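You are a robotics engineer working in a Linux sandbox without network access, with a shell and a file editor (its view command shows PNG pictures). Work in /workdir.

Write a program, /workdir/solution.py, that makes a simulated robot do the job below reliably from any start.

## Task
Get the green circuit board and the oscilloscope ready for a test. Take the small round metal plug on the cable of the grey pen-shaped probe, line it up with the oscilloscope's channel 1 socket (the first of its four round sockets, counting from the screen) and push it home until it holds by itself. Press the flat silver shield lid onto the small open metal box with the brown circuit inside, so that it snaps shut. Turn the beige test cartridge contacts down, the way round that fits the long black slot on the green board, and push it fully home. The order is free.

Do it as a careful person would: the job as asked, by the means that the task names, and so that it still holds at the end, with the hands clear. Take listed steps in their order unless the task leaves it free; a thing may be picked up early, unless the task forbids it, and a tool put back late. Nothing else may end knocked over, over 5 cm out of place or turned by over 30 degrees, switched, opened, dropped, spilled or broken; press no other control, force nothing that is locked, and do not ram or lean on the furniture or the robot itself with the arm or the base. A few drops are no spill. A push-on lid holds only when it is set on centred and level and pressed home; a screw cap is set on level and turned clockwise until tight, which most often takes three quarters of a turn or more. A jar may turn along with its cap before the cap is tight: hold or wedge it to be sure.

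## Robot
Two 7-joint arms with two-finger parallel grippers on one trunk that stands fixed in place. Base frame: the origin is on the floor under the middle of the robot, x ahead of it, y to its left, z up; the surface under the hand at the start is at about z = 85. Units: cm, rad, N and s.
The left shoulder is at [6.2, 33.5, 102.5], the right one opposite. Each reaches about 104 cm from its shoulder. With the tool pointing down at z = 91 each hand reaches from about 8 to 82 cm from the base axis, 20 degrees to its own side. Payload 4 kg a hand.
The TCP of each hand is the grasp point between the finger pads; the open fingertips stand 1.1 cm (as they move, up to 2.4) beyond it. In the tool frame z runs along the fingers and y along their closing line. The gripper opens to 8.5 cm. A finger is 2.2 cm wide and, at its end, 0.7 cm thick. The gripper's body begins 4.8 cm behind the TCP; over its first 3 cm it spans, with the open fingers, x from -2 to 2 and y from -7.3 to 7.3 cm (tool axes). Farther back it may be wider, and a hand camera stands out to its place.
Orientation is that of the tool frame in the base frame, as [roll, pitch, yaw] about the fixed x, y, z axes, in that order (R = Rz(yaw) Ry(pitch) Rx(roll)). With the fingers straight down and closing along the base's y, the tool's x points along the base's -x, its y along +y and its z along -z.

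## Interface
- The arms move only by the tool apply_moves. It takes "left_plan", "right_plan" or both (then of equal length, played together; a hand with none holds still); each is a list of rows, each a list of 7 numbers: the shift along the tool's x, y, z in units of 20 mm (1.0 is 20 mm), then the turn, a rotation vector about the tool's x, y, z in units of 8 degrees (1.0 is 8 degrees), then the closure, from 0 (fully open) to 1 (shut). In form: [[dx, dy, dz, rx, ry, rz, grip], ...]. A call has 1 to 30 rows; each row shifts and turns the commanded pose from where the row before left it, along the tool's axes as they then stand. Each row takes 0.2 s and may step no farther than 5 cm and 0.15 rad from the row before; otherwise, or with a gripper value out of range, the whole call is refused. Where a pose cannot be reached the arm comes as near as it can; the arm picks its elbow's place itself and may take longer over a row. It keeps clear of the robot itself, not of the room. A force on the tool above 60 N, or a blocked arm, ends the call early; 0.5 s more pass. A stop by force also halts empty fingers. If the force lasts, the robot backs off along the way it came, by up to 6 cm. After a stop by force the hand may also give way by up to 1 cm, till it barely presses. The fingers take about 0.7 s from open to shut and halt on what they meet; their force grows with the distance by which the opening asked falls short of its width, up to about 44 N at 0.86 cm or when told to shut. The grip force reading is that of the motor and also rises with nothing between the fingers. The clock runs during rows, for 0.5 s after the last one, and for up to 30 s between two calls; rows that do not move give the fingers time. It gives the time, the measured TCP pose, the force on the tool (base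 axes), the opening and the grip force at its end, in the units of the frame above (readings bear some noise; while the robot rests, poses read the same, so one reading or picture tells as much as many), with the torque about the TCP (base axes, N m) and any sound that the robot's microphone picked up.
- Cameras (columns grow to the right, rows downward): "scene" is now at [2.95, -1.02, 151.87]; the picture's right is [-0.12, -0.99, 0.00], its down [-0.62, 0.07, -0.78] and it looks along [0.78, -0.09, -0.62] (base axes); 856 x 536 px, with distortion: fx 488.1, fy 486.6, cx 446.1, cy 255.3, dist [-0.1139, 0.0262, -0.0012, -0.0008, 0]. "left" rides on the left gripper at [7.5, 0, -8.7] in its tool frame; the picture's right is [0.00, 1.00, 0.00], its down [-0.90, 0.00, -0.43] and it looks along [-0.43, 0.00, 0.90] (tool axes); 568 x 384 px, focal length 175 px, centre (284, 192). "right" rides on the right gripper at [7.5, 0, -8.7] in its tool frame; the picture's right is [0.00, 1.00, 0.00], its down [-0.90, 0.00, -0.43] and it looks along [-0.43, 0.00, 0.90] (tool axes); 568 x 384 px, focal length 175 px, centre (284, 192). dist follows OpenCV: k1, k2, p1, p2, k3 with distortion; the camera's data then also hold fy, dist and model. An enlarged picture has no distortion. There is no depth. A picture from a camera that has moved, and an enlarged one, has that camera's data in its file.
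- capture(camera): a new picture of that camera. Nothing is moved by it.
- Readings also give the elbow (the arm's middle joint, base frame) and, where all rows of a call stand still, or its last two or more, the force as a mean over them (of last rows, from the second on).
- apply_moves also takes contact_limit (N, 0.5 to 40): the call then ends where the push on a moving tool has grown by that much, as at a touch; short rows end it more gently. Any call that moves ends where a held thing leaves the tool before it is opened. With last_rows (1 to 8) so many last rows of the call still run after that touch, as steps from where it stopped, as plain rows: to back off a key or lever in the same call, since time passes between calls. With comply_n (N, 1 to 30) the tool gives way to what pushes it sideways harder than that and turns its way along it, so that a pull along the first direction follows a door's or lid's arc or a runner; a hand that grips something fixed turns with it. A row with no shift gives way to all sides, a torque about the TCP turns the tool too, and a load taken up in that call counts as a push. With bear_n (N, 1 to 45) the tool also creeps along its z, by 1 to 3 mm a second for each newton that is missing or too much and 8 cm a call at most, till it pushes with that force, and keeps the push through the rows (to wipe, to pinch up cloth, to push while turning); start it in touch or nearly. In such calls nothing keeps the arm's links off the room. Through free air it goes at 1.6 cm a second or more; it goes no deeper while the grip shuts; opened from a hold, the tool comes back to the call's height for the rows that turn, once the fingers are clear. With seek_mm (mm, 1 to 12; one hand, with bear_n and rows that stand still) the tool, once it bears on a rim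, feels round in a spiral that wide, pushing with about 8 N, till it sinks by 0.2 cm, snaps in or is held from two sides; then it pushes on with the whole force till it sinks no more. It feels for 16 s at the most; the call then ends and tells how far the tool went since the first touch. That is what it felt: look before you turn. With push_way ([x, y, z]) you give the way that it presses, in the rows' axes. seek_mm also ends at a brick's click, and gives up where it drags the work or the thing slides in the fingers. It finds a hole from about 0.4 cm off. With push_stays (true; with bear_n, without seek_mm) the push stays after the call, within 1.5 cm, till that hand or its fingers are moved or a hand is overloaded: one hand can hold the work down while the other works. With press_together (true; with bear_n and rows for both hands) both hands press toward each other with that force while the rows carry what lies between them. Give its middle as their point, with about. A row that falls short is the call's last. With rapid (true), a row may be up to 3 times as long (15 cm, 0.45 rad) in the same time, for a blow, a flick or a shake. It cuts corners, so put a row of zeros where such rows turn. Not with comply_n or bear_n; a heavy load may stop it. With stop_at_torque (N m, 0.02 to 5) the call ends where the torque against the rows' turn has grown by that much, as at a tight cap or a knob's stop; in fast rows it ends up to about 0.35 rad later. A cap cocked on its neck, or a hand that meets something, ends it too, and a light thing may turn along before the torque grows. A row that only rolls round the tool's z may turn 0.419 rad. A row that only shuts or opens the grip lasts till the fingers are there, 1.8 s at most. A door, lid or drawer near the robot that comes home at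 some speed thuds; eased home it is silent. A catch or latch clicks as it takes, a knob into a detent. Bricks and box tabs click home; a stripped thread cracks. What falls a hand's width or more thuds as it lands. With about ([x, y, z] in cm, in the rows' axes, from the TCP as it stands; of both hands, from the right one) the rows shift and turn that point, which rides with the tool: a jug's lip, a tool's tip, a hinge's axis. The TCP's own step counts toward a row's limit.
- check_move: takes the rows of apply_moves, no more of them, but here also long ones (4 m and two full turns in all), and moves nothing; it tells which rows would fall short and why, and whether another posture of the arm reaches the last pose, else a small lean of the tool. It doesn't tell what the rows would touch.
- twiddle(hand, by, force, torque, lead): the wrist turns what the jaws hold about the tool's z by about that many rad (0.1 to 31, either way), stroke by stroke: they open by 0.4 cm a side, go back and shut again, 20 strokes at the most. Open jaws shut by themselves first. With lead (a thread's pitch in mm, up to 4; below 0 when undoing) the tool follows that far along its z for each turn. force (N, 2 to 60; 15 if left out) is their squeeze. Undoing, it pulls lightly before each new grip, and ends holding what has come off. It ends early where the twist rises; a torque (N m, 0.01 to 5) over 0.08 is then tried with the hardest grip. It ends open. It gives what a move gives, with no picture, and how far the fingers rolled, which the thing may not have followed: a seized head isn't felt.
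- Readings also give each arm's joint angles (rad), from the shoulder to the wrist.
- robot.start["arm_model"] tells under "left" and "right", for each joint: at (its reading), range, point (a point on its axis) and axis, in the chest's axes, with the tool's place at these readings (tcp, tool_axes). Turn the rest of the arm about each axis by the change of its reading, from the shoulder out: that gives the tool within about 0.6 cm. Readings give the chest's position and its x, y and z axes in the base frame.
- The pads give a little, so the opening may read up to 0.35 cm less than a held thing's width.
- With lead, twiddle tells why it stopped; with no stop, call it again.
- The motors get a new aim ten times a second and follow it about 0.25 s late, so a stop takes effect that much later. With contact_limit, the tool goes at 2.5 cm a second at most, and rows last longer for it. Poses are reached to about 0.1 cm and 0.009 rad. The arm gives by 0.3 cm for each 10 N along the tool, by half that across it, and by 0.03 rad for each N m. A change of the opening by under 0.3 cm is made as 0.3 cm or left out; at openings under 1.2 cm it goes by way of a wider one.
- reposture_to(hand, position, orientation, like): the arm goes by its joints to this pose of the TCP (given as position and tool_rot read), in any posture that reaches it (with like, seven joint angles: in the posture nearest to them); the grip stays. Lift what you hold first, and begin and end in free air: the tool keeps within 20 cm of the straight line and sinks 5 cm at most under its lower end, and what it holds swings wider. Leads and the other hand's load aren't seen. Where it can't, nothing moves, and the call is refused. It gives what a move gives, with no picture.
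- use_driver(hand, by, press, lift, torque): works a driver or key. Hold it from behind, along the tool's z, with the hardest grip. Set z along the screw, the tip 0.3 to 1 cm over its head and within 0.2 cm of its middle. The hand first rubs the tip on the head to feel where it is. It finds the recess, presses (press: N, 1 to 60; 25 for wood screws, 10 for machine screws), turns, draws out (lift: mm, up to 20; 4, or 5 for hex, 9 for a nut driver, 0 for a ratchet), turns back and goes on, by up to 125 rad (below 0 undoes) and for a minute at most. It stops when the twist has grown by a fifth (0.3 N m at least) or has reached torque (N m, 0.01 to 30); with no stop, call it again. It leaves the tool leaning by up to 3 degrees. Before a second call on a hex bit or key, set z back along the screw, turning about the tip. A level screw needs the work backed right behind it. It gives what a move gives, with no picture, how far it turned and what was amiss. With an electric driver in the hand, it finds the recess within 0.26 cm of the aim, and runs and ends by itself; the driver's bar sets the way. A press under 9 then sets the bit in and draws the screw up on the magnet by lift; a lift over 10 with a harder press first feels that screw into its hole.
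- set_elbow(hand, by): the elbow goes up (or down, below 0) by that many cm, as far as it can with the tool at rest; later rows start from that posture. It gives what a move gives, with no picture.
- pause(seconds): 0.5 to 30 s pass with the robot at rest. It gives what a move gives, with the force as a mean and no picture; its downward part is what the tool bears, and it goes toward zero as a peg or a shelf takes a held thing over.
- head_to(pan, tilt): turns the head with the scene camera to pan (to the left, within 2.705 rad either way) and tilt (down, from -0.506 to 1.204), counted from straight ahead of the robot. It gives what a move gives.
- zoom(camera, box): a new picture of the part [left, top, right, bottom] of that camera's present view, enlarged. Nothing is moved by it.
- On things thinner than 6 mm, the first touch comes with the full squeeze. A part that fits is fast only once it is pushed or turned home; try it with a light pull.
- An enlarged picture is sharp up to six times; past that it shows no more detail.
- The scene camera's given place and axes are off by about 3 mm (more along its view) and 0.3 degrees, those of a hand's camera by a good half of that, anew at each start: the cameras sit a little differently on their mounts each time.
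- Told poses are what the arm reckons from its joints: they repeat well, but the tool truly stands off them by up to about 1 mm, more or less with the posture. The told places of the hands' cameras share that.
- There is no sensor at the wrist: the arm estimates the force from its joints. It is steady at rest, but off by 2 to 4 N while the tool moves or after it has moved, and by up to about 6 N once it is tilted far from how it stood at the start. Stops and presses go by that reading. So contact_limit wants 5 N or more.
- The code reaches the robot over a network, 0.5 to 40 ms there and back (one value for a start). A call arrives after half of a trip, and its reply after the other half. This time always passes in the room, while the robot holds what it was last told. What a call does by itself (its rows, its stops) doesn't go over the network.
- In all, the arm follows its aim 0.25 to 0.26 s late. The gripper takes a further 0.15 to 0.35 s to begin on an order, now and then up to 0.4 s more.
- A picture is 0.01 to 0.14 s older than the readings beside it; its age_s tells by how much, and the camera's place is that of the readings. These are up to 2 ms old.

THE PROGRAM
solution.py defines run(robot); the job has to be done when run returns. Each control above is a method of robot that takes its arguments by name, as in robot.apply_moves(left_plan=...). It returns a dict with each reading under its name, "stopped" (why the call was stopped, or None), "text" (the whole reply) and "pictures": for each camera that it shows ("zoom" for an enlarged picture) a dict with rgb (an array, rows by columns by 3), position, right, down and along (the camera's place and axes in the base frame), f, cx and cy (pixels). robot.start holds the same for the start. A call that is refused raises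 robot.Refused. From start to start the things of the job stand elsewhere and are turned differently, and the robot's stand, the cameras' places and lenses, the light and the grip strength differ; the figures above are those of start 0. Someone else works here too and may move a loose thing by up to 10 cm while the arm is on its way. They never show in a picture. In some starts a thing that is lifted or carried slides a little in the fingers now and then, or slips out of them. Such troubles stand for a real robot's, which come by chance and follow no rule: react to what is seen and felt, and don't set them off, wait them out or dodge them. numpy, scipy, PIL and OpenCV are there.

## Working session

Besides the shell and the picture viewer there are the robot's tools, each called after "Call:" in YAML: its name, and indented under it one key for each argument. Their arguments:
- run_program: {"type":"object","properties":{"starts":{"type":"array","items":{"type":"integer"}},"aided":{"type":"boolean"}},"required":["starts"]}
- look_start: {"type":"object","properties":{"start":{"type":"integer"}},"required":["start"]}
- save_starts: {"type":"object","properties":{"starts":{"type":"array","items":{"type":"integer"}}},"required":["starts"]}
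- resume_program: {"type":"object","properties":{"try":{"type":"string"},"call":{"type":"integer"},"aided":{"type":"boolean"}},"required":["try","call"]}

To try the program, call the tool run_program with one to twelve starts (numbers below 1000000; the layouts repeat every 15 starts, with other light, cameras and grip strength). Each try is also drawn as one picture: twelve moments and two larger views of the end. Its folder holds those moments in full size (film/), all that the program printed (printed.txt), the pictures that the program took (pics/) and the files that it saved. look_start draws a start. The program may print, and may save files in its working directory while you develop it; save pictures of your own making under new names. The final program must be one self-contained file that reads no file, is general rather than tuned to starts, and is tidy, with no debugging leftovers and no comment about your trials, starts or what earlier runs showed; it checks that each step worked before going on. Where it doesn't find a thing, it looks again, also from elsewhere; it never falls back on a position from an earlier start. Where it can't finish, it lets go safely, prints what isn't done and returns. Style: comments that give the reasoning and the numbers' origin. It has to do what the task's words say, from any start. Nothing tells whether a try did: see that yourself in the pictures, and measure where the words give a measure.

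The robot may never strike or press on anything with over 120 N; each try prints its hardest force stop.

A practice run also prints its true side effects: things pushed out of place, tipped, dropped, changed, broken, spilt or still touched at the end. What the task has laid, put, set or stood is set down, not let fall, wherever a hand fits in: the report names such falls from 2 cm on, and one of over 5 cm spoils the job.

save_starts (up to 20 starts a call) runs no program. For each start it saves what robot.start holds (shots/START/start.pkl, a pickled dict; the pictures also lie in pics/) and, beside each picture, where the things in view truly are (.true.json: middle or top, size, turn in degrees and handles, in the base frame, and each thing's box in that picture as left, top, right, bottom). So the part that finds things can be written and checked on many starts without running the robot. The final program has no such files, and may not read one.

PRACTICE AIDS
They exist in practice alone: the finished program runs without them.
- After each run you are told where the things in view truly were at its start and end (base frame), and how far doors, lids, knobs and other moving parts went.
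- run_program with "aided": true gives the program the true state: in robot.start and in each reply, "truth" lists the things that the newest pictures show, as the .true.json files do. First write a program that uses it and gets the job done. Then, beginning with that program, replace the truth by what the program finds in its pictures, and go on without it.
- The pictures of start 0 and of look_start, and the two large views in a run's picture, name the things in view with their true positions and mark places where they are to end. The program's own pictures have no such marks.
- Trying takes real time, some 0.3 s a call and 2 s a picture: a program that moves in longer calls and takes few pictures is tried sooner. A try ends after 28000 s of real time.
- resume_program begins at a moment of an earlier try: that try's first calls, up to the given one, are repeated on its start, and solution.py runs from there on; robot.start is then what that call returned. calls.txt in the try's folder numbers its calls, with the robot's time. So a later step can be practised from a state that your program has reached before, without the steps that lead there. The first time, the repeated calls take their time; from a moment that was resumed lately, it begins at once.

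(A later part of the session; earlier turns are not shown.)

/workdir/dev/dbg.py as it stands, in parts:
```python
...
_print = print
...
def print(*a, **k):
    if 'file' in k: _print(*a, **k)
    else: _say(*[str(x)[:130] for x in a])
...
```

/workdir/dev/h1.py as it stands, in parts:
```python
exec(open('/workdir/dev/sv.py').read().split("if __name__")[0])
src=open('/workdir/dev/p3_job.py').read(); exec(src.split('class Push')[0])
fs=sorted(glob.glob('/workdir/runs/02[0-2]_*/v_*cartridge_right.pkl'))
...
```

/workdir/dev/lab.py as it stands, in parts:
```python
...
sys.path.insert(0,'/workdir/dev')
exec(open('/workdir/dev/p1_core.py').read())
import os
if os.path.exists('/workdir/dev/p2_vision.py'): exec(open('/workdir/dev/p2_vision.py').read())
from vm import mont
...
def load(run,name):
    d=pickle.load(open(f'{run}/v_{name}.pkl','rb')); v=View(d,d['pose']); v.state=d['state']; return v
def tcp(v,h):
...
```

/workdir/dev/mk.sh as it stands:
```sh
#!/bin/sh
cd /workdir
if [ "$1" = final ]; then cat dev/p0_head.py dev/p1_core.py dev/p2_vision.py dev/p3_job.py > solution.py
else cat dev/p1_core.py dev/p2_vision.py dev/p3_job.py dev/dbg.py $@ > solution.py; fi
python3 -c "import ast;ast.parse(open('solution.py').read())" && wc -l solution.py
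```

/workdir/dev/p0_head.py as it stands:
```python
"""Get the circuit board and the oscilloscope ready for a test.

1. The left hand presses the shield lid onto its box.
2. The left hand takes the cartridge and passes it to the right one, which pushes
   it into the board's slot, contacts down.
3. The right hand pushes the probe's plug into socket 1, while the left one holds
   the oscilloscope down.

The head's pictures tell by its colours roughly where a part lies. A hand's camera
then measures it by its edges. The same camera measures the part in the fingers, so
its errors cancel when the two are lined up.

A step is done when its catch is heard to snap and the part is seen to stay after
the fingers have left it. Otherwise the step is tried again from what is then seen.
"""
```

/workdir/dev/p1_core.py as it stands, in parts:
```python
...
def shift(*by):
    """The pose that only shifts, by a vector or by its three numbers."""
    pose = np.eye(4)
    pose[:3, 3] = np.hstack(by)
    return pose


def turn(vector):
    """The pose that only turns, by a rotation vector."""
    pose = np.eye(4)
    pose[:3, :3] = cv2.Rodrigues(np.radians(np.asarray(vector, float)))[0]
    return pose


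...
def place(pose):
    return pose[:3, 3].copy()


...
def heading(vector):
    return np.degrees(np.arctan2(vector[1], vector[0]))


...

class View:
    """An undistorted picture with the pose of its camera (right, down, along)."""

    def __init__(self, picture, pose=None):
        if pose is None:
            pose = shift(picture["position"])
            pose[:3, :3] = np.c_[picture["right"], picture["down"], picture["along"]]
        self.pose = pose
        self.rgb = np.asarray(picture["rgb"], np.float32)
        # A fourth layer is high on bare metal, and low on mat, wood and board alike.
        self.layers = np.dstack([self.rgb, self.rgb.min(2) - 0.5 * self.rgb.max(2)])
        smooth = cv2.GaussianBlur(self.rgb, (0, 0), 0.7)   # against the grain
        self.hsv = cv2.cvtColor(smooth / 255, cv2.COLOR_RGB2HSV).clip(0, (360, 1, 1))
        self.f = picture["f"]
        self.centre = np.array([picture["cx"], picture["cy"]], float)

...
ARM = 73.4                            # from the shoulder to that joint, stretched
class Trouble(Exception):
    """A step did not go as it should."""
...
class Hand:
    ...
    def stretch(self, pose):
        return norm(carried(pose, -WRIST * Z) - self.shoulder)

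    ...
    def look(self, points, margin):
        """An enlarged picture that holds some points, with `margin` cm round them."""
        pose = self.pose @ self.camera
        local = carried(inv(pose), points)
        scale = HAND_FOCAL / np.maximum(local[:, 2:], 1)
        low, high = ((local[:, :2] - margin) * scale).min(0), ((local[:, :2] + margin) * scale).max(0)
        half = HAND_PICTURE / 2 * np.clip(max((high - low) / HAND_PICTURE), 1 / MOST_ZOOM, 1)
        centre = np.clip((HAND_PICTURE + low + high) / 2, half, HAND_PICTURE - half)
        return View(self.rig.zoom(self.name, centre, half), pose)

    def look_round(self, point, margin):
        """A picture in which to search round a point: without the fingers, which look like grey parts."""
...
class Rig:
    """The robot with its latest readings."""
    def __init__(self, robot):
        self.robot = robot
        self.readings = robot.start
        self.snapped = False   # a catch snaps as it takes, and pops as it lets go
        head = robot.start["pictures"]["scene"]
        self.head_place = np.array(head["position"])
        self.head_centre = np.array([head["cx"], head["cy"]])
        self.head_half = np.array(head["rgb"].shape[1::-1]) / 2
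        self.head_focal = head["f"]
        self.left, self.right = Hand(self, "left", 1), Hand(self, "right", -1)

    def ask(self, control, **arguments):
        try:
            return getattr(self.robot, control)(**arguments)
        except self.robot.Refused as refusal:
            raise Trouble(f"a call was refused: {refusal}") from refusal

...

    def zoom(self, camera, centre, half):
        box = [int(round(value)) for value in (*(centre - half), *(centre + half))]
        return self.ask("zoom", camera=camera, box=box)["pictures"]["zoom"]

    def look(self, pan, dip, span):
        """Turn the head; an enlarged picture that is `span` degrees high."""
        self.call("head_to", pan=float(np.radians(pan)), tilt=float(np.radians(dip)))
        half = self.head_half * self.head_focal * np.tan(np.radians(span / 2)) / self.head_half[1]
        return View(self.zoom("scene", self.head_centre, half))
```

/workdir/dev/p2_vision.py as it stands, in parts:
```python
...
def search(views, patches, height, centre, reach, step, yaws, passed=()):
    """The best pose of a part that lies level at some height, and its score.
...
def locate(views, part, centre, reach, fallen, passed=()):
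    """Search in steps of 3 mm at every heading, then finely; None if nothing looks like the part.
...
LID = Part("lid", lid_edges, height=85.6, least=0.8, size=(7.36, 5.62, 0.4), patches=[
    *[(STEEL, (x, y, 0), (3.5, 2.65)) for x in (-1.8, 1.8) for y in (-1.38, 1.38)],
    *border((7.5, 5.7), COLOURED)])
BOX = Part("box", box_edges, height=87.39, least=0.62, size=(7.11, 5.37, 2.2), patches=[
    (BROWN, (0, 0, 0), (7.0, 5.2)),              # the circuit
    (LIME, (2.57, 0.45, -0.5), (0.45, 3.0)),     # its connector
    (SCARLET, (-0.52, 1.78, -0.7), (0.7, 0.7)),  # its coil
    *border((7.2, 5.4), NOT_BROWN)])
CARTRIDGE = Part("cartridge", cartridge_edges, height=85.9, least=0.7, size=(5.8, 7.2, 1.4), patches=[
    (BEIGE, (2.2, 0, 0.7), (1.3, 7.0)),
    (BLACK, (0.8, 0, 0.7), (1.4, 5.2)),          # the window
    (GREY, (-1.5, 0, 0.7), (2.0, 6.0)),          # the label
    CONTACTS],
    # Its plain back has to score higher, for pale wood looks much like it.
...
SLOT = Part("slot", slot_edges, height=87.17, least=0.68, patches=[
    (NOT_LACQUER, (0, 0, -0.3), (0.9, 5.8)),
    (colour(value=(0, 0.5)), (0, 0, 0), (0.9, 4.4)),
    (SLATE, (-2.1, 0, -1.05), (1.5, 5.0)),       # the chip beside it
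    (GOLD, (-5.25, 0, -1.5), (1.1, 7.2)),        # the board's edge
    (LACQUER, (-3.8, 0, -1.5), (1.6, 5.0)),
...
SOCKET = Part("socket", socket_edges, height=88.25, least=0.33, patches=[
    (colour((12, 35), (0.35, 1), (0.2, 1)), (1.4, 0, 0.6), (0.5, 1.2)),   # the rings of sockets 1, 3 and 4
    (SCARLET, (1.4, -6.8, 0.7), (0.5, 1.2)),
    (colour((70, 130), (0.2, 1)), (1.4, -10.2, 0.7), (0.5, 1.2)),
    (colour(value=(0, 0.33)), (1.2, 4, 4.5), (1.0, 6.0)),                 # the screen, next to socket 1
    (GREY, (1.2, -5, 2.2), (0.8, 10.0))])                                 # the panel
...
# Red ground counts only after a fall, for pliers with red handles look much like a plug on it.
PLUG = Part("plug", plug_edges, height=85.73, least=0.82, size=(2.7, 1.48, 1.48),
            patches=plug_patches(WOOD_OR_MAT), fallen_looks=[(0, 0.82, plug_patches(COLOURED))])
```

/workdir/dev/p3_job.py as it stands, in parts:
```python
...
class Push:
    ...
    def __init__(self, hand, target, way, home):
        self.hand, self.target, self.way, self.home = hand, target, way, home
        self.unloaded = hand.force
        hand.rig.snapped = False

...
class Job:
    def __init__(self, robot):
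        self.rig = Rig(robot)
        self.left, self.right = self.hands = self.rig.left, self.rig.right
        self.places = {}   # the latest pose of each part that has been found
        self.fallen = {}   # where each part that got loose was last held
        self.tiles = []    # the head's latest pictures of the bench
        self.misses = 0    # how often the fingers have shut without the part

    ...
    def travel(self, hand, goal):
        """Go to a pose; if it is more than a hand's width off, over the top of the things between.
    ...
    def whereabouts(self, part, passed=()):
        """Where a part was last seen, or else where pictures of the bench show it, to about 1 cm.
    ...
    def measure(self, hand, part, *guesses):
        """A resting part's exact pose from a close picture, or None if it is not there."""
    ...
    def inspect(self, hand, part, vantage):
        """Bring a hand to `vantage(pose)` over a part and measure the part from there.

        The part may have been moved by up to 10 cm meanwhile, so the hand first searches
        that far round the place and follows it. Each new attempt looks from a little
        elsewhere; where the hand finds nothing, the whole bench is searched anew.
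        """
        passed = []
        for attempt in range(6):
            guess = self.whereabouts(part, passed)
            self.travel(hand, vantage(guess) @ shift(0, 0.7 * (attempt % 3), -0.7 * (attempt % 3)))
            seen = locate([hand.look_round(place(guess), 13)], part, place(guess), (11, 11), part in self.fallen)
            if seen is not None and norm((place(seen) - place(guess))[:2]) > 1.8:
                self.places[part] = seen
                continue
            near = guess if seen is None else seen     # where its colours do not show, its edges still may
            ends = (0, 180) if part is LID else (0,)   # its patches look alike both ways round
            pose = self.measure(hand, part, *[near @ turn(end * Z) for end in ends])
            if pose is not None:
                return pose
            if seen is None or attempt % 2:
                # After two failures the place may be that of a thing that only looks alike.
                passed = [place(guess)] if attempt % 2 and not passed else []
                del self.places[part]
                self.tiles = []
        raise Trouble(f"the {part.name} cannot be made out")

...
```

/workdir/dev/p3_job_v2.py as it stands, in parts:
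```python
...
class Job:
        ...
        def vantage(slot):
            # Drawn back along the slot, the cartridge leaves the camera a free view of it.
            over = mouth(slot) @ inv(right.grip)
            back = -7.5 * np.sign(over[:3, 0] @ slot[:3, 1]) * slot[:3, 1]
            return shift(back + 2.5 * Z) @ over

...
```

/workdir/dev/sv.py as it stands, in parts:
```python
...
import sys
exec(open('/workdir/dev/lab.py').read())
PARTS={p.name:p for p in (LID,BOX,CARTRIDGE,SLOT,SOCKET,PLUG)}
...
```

```bash
cd /workdir && ls runs/*/log.txt | sed 's/_start.*//' | sort | uniq -c | tr '\n' ' '; echo; python3 - <<'E'
import glob,re,numpy as np,collections
D=collections.defaultdict(list)
for f in sorted(glob.glob('/workdir/runs/0[23]*/log.txt')):
    run=int(f.split('/')[-2][:3])
    if run<26: continue
    for l in open(f):
        m=re.match(r'\s*[\d.]+ locate (\w+) (\w+) (None|\[.*?\]) \[(.*?)\]',l)
        if m:
            sc=[float(x) for x in m[4].split()]
            if len(sc)==1: D[m[1],'head' if m[2]=='head' else 'hand',m[3]!='None'].append(sc[0])
for k in sorted(D): print(k,len(D[k]),np.percentile(D[k],[0,3,10,50,90,100]).round(2))
E
ls runs/030_start*/v_*wide* | wc -l; ls runs/*/v_*wide_plug* | wc -l; cat dev/inj5.py | head -40
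```

```text
      6 runs/021      12 runs/022      12 runs/024       1 runs/025      12 runs/026      12 runs/027      12 runs/028      12 runs/029      12 runs/030       6 runs/031      11 runs/032       8 runs/034      10 runs/035       8 runs/036 
('box', 'hand', False) 1 [0.33 0.33 0.33 0.33 0.33 0.33]
('box', 'hand', True) 93 [0.65 0.84 0.88 0.9  0.91 0.93]
('box', 'head', False) 8 [0.01 0.01 0.01 0.01 0.01 0.01]
('box', 'head', True) 81 [0.75 0.79 0.82 0.84 0.88 0.9 ]
('cartridge', 'hand', True) 45 [0.89 0.89 0.9  0.93 0.94 0.95]
('cartridge', 'head', False) 4 [0.01 0.01 0.01 0.01 0.01 0.01]
('cartridge', 'head', True) 56 [0.82 0.87 0.88 0.91 0.92 0.94]
('lid', 'hand', True) 68 [0.99 0.99 1.   1.   1.   1.  ]
('lid', 'head', False) 8 [0.01 0.01 0.01 0.01 0.01 0.01]
('lid', 'head', True) 80 [0.91 0.92 0.95 0.99 0.99 1.  ]
('plug', 'hand', False) 2 [0.86 0.86 0.86 0.86 0.86 0.86]
('plug', 'hand', True) 35 [0.87 0.88 0.9  0.97 0.98 0.99]
('plug', 'head', False) 6 [0.01 0.01 0.01 0.01 0.82 0.82]
('plug', 'head', True) 49 [0.9  0.9  0.94 0.98 0.99 0.99]
('slot', 'hand', True) 36 [0.83 0.85 0.87 0.89 0.9  0.91]
('slot', 'head', False) 4 [0.01 0.01 0.01 0.01 0.01 0.01]
('slot', 'head', True) 56 [0.82 0.84 0.85 0.86 0.88 0.9 ]
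('socket', 'hand', True) 34 [0.55 0.55 0.65 0.72 0.77 0.81]
('socket', 'head', False) 12 [0.01 0.01 0.01 0.12 0.26 0.32]
('socket', 'head', True) 68 [0.65 0.78 0.8  0.84 0.88 0.92]
78
149

# ---- dev: staged drops
import os
_N = int(os.getcwd().split('start')[-1]) if 'start' in os.getcwd() else -1
_PLAN = {0: ('lid', .5, .4, 8), 1: ('lid', 0, 3.7, 10), 2: ('lid', 4.7, .5, 5), 3: ('lid', 3.4, -2.8, 25), 5: ('lid', -.5, -3.4, -20),
         4: ('none',), 6: ('cartL', .5), 7: ('cartL', 1), 8: ('cartR', .45), 9: ('cartR', 1), 10: ('plug', 1), 11: ('plug', 2), 12: ('plug', 3), 13: ('cartR', .3), 14: ('cartR', .8)}
_I = _PLAN[_N % 15]; _S['done'] = False
def _drop(hand):
    _S['done'] = True; _say('STAGED DROP', _I, place(hand.pose))
    hand.open_to(hand.width + 1); hand.play(hand.rest(3)); hand.slipped = True
    raise Trouble('staged drop')
@_wrap(Job, 'line_up')
def _(old, self, hand, target, way):
    if _I[0] == 'lid' and hand.load is LID and not _S['done']:
        self.go(hand, shift(0, 0, 1.8) @ target @ shift(_I[1], _I[2], 0) @ turn(_I[3] * Z) @ inv(hand.grip)); _drop(hand)
    old(self, hand, target, way)
@_wrap(Job, 'go')
def _(old, self, hand, goal, *a, **k):
    far = norm((place(goal) - place(hand.aim))[:2]) > 12
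    kind = {(CARTRIDGE, 'left'): 'cartL', (CARTRIDGE, 'right'): 'cartR', (PLUG, 'right'): 'plug'}.get((hand.load, hand.name))
    if far and not _S['done'] and kind == _I[0]:
        if kind == 'plug':
            _S['leg'] = _S.get('leg', 0) + 1
            if _S['leg'] == _I[1]: old(self, hand, goal, *a, **k); _drop(hand)
        else:
            rows = hand.rows_between(hand.aim, goal, 3.0); hand.play(rows[:int(len(rows) * _I[1] + .5)]); hand.aim = hand.pose; _drop(hand)
    old(self, hand, goal, *a, **k)
_whole = _run
def _run(robot):
    if _N % 15 in (0, 4):
        Job.survey = lambda self: ([self.park(h) for h in self.hands], [])[1]
        _S['done'] = True
        return _whole(robot)
    job = Job(robot); job.attempt(job.get_ready)
    _say('result', job.complete({'lid': job.shut_lid, 'cartL': job.seat_cartridge, 'cartR': job.seat_cartridge, 'plug': job.connect_plug}[_I[0]]))
    job.attempt(job.get_clear)
```

```bash
cd /workdir && python3 - <<'E'
def rep(f,a,b):
    s=open(f).read(); assert s.count(a)==1,(f,a,s.count(a)); open(f,'w').write(s.replace(a,b))
c='dev/p1_core.py'
rep(c,'''    def __init__(self, picture, pose=None):
''','''    def __init__(self, picture, exposure=1.0, pose=None):
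''')
rep(c,'''        self.hsv = cv2.cvtColor(smooth / 255, cv2.COLOR_RGB2HSV).clip(0, (360, 1, 1))
''','''        self.hsv = cv2.cvtColor(smooth / (255 * exposure), cv2.COLOR_RGB2HSV).clip(0, (360, 1, 1))
''')
rep(c,'''        return View(self.rig.zoom(self.name, centre, half), pose)
''','''        return self.rig.zoom(self.name, centre, half, pose)
''')
rep(c,'''        self.head_focal = head["f"]
''','''        self.head_focal = head["f"]
        # How much brighter each camera is than the pictures of the bench that the colours are taken from.
        self.exposures = {camera: float(np.median(robot.start["pictures"][camera]["rgb"].mean(2))) / grey
                          for camera, grey in MEDIAN_GREY.items()}
''')
rep(c,'''    def zoom(self, camera, centre, half):
        box = [int(round(value)) for value in (*(centre - half), *(centre + half))]
        return self.ask("zoom", camera=camera, box=box)["pictures"]["zoom"]
''','''    def zoom(self, camera, centre, half, pose=None):
        box = [int(round(value)) for value in (*(centre - half), *(centre + half))]
        return View(self.ask("zoom", camera=camera, box=box)["pictures"]["zoom"], self.exposures[camera], pose)
''')
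rep(c,'''        return View(self.zoom("scene", self.head_centre, half))
''','''        return self.zoom("scene", self.head_centre, half)
''')
rep(c,'''class View:
''','''# The median grey of the bench as each camera shows it when well exposed; the hands' own fingers darken theirs.
MEDIAN_GREY = {"scene": 114, "left": 93, "right": 93}


class View:
''')
rep(c,'''        # How much brighter each camera is than the pictures of the bench that the colours are taken from.
''','''        # Light and cameras differ in brightness, so colours are judged against each camera's first picture.
''')
v='dev/p2_vision.py'
rep(v,'''height=85.73, least=0.82, size''','''height=85.73, least=0.88, size''')
j='dev/p3_job.py'
s=open(j).read()
a=s.index("        passed = []\n        for attempt in range(6):"); b=s.index('        raise Trouble(f"the {part.name} cannot be made out")')
s=s[:a]+'''        failed = []
        for attempt in range(8):
            # A place that has failed twice is that of a thing that only looks alike.
            passed = [one for one, other in itertools.combinations(failed, 2) if norm(one - other) < 3]
            guess, seen = self.whereabouts(part, passed), None
            if hand.stretch(vantage(guess)) < ARM + 3:   # a place far out of reach fails unseen
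                self.travel(hand, vantage(guess) @ shift(0, 0.7 * (attempt % 3), -0.7 * (attempt % 3)))
                view = hand.look_round(place(guess), 13)
                seen = locate([view], part, place(guess), (11, 11), part in self.fallen, passed)
                if seen is not None and norm((place(seen) - place(guess))[:2]) > 1.8:
                    self.places[part] = seen
                    continue
                near = guess if seen is None else seen     # where its colours do not show, its edges still may
                ends = (0, 180) if part is LID else (0,)   # its patches look alike both ways round
                pose = self.measure(hand, part, *[near @ turn(end * Z) for end in ends])
                if pose is not None:
                    return pose
            failed.append(place(guess))
            if seen is None or len(failed) % 2 == 0:
                del self.places[part]
                self.tiles = []
'''+s[b:]
open(j,'w').write(s)
rep('dev/lab.py',"v=View(d,d['pose'])","v=View(d,1.0,d['pose'])")
E
grep -n "View(" dev/ends.py dev/lab8.py | head; sed -n 1,12p dev/ends.py
cat > dev/q6.py <<'E'
import sys
exec(open('/workdir/dev/p1_core.py').read()); exec(open('/workdir/dev/p2_vision.py').read())
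import json,glob,os,pickle,collections
cv2.setNumThreads(1)
np.set_printoptions(precision=2,suppress=True,linewidth=170)
P={p.name:p for p in (LID,BOX,CARTRIDGE,SLOT,SOCKET,PLUG)}
D=collections.defaultdict(list)
for r in sorted(glob.glob(f'/workdir/runs/{sys.argv[1]}_start*')):
    seen=set()
    for f in sorted(glob.glob(r+'/v_*_wide_*.pkl')):
        d=pickle.load(open(f,'rb')); part=P[f[:-4].split('_')[-1]]
        if part in seen: continue
        seen.add(part); st=cv2.imread(f"{r}/pics/000_{d['hand']}.png"); ref=None
        for tag,g,n in (('raw',1,0),('norm',1,1),('x1.8',1.8,1),('x0.5',.5,1)):
            e=float(np.median(np.clip(st*float(g),0,255).mean(2)))/93 if n else 1.0
            v=View(dict(d,rgb=np.clip(d['rgb']*float(g),0,255).round()),e,d['pose'])
            p,s=search([v],part.patches,part.height,d['centre'],(11,11),0.3,range(0,360,10))
            p,s=search([v],part.patches,part.height,place(p),(.8,.8),0.1,heading(p[:,0])+np.arange(-10,11,2))
            if ref is None: ref=p
            D[part.name,tag].append((s,norm(place(p)-place(ref))))
pickle.dump(dict(D),open(f'/tmp/q6_{sys.argv[1]}.pkl','wb'))
E
(python3 dev/q6.py 030 & python3 dev/q6.py 029; wait); python3 - <<'E'
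import pickle,numpy as np
A,B=[pickle.load(open(f'/tmp/q6_{k}.pkl','rb')) for k in('029','030')]
for k in A:
    x=np.array(A[k]+B.get(k,[])); print(k,len(x),np.percentile(x[:,0],[0,10,50,100]).round(2),'off>1cm:',[(round(a,2),round(b,1)) for a,b in x if b>1])
E
```

```text
dev/lab8.py:5:    d = pickle.load(open(f, 'rb')); return View(d, d['pose']), d
# montage of the pictures taken after each release: ends.py RUN
import sys, glob, json, cv2, numpy as np
rows=[]
for d in sorted(glob.glob(f'runs/{sys.argv[1]}_start*')):
    fs=sorted(glob.glob(d+'/pics/*_zoom.json')); P=[np.array(json.load(open(f))['position']) for f in fs]
    hand=[i for i,p in enumerate(P) if p[2]<140]
    cart=[i for i in hand if P[i][0]>72 and P[i][1]>36 and 0.05<json.load(open(fs[i]))['along'][0]<0.25 and json.load(open(fs[i]))['along'][2]<-0.96]
    plug=[i for i in hand if P[i][1]<-42 and P[i][0]>50]
    # the lid's is the last hand picture before the first run of pictures at the cartridge
    c0=[i for i in cart if json.load(open(fs[i]))['f']<520][0] if cart else 0
    pick=[max(i for i in hand if i<c0), max(i for i in hand if i<plug[0]), hand[-1]]
    ims=[cv2.resize(cv2.imread(fs[i].replace('.json','.png')),(270,183),interpolation=cv2.INTER_AREA) for i in pick]
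('box', 'raw') 24 [0.88 0.89 0.9  0.93] off>1cm: []
('box', 'norm') 24 [0.89 0.89 0.9  0.93] off>1cm: []
('box', 'x1.8') 24 [0.87 0.89 0.9  0.93] off>1cm: []
('box', 'x0.5') 24 [0.89 0.89 0.9  0.93] off>1cm: []
('lid', 'raw') 24 [0.99 0.99 1.   1.  ] off>1cm: []
('lid', 'norm') 24 [0.99 0.99 1.   1.  ] off>1cm: []
('lid', 'x1.8') 24 [0.98 0.99 1.   1.  ] off>1cm: []
('lid', 'x0.5') 24 [0.99 0.99 1.   1.  ] off>1cm: []
```

```bash
cd /workdir && sed -i "s/View(d, d\['pose'\])/View(d, 1.0, d['pose'])/" dev/lab8.py; for r in 024 026 027 028 031 032; do echo $r $(ls runs/${r}_start*/v_*wide* | sed 's/.*wide_//' | sort | uniq -c); done; sed -i 's/if part in seen: continue/if part in seen or part in (LID,BOX): continue/' dev/q6.py; (python3 dev/q6.py 026 & python3 dev/q6.py 027; wait); python3 - <<'E'
import pickle,numpy as np
A,B=[pickle.load(open(f'/tmp/q6_{k}.pkl','rb')) for k in('026','027')]
for k in A:
    x=np.array(A[k]+B.get(k,[])); print(k,len(x),np.percentile(x[:,0],[0,10,50,100]).round(2),'off>1cm:',[(float(round(a,2)),float(round(b,1))) for a,b in x if b>1])
E
```

```text
024 9 box.pkl 95 cartridge.pkl 19 lid.pkl 14 plug.pkl 2 slot.pkl 1 socket.pkl
026 14 box.pkl 13 cartridge.pkl 29 lid.pkl 14 plug.pkl 12 slot.pkl 13 socket.pkl
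027 26 box.pkl 70 lid.pkl
028 20 box.pkl 25 lid.pkl
031
032 130 cartridge.pkl 40 plug.pkl 1 slot.pkl
('cartridge', 'raw') 12 [0.9  0.91 0.93 0.94] off>1cm: []
('cartridge', 'norm') 12 [0.9  0.92 0.93 0.94] off>1cm: []
('cartridge', 'x1.8') 12 [0.68 0.78 0.92 0.94] off>1cm: []
('cartridge', 'x0.5') 12 [0.9  0.92 0.93 0.94] off>1cm: []
('slot', 'raw') 12 [0.86 0.87 0.89 0.91] off>1cm: []
('slot', 'norm') 12 [0.87 0.87 0.88 0.9 ] off>1cm: []
('slot', 'x1.8') 12 [0.7  0.73 0.86 0.88] off>1cm: []
('slot', 'x0.5') 12 [0.87 0.87 0.88 0.9 ] off>1cm: []
('plug', 'raw') 12 [0.92 0.96 0.98 0.99] off>1cm: []
('plug', 'norm') 12 [0.96 0.96 0.98 0.99] off>1cm: []
('plug', 'x1.8') 12 [0.86 0.96 0.98 0.99] off>1cm: [(0.86, 7.7)]
('plug', 'x0.5') 12 [0.96 0.96 0.98 0.99] off>1cm: []
('socket', 'raw') 12 [0.55 0.57 0.71 0.76] off>1cm: []
('socket', 'norm') 12 [0.55 0.57 0.71 0.76] off>1cm: []
('socket', 'x1.8') 12 [0.56 0.58 0.71 0.76] off>1cm: []
('socket', 'x0.5') 12 [0.56 0.58 0.71 0.77] off>1cm: []ls: cannot access 'runs/031_start*/v_*wide*': No such file or directory
```

```bash
cd /workdir && cat > dev/inj6.py <<'E'

# ---- dev: artificial exposure
import os
_N = int(os.getcwd().split('start')[-1]) if 'start' in os.getcwd() else -1
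_G = {1001: (1, 1.8, 1.8), 1002: (1, 1.8, 1.8), 1003: (.55, .5, .5), 1007: (2.1, 1, 1), 1008: (2.1, 1, 1)}.get(_N)
if _G:
    _G = dict(zip(('scene', 'left', 'right'), _G))
    def _gain(p, c): p['rgb'] = np.clip(p['rgb'] * float(_G[c]), 0, 255).round().astype(np.uint8)
    _ask = Rig.ask
    def ask(self, control, **a):
        r = _ask(self, control, **a)
        if control == 'zoom': _gain(r['pictures']['zoom'], a['camera'])
        return r
    Rig.ask = ask
_init = Rig.__init__
def init(self, robot):
    if _G:
        for c in _G: _gain(robot.start['pictures'][c], c)
    _init(self, robot); _print('exposures', {k: round(v, 2) for k, v in self.exposures.items()}, _G)
    if _N in (1007, 1008): self.exposures['scene'] = 1.0; PLUG.least = .82
Rig.__init__ = init
E
sh dev/mk.sh dev/inj6.py
```

```text
1555 solution.py
```

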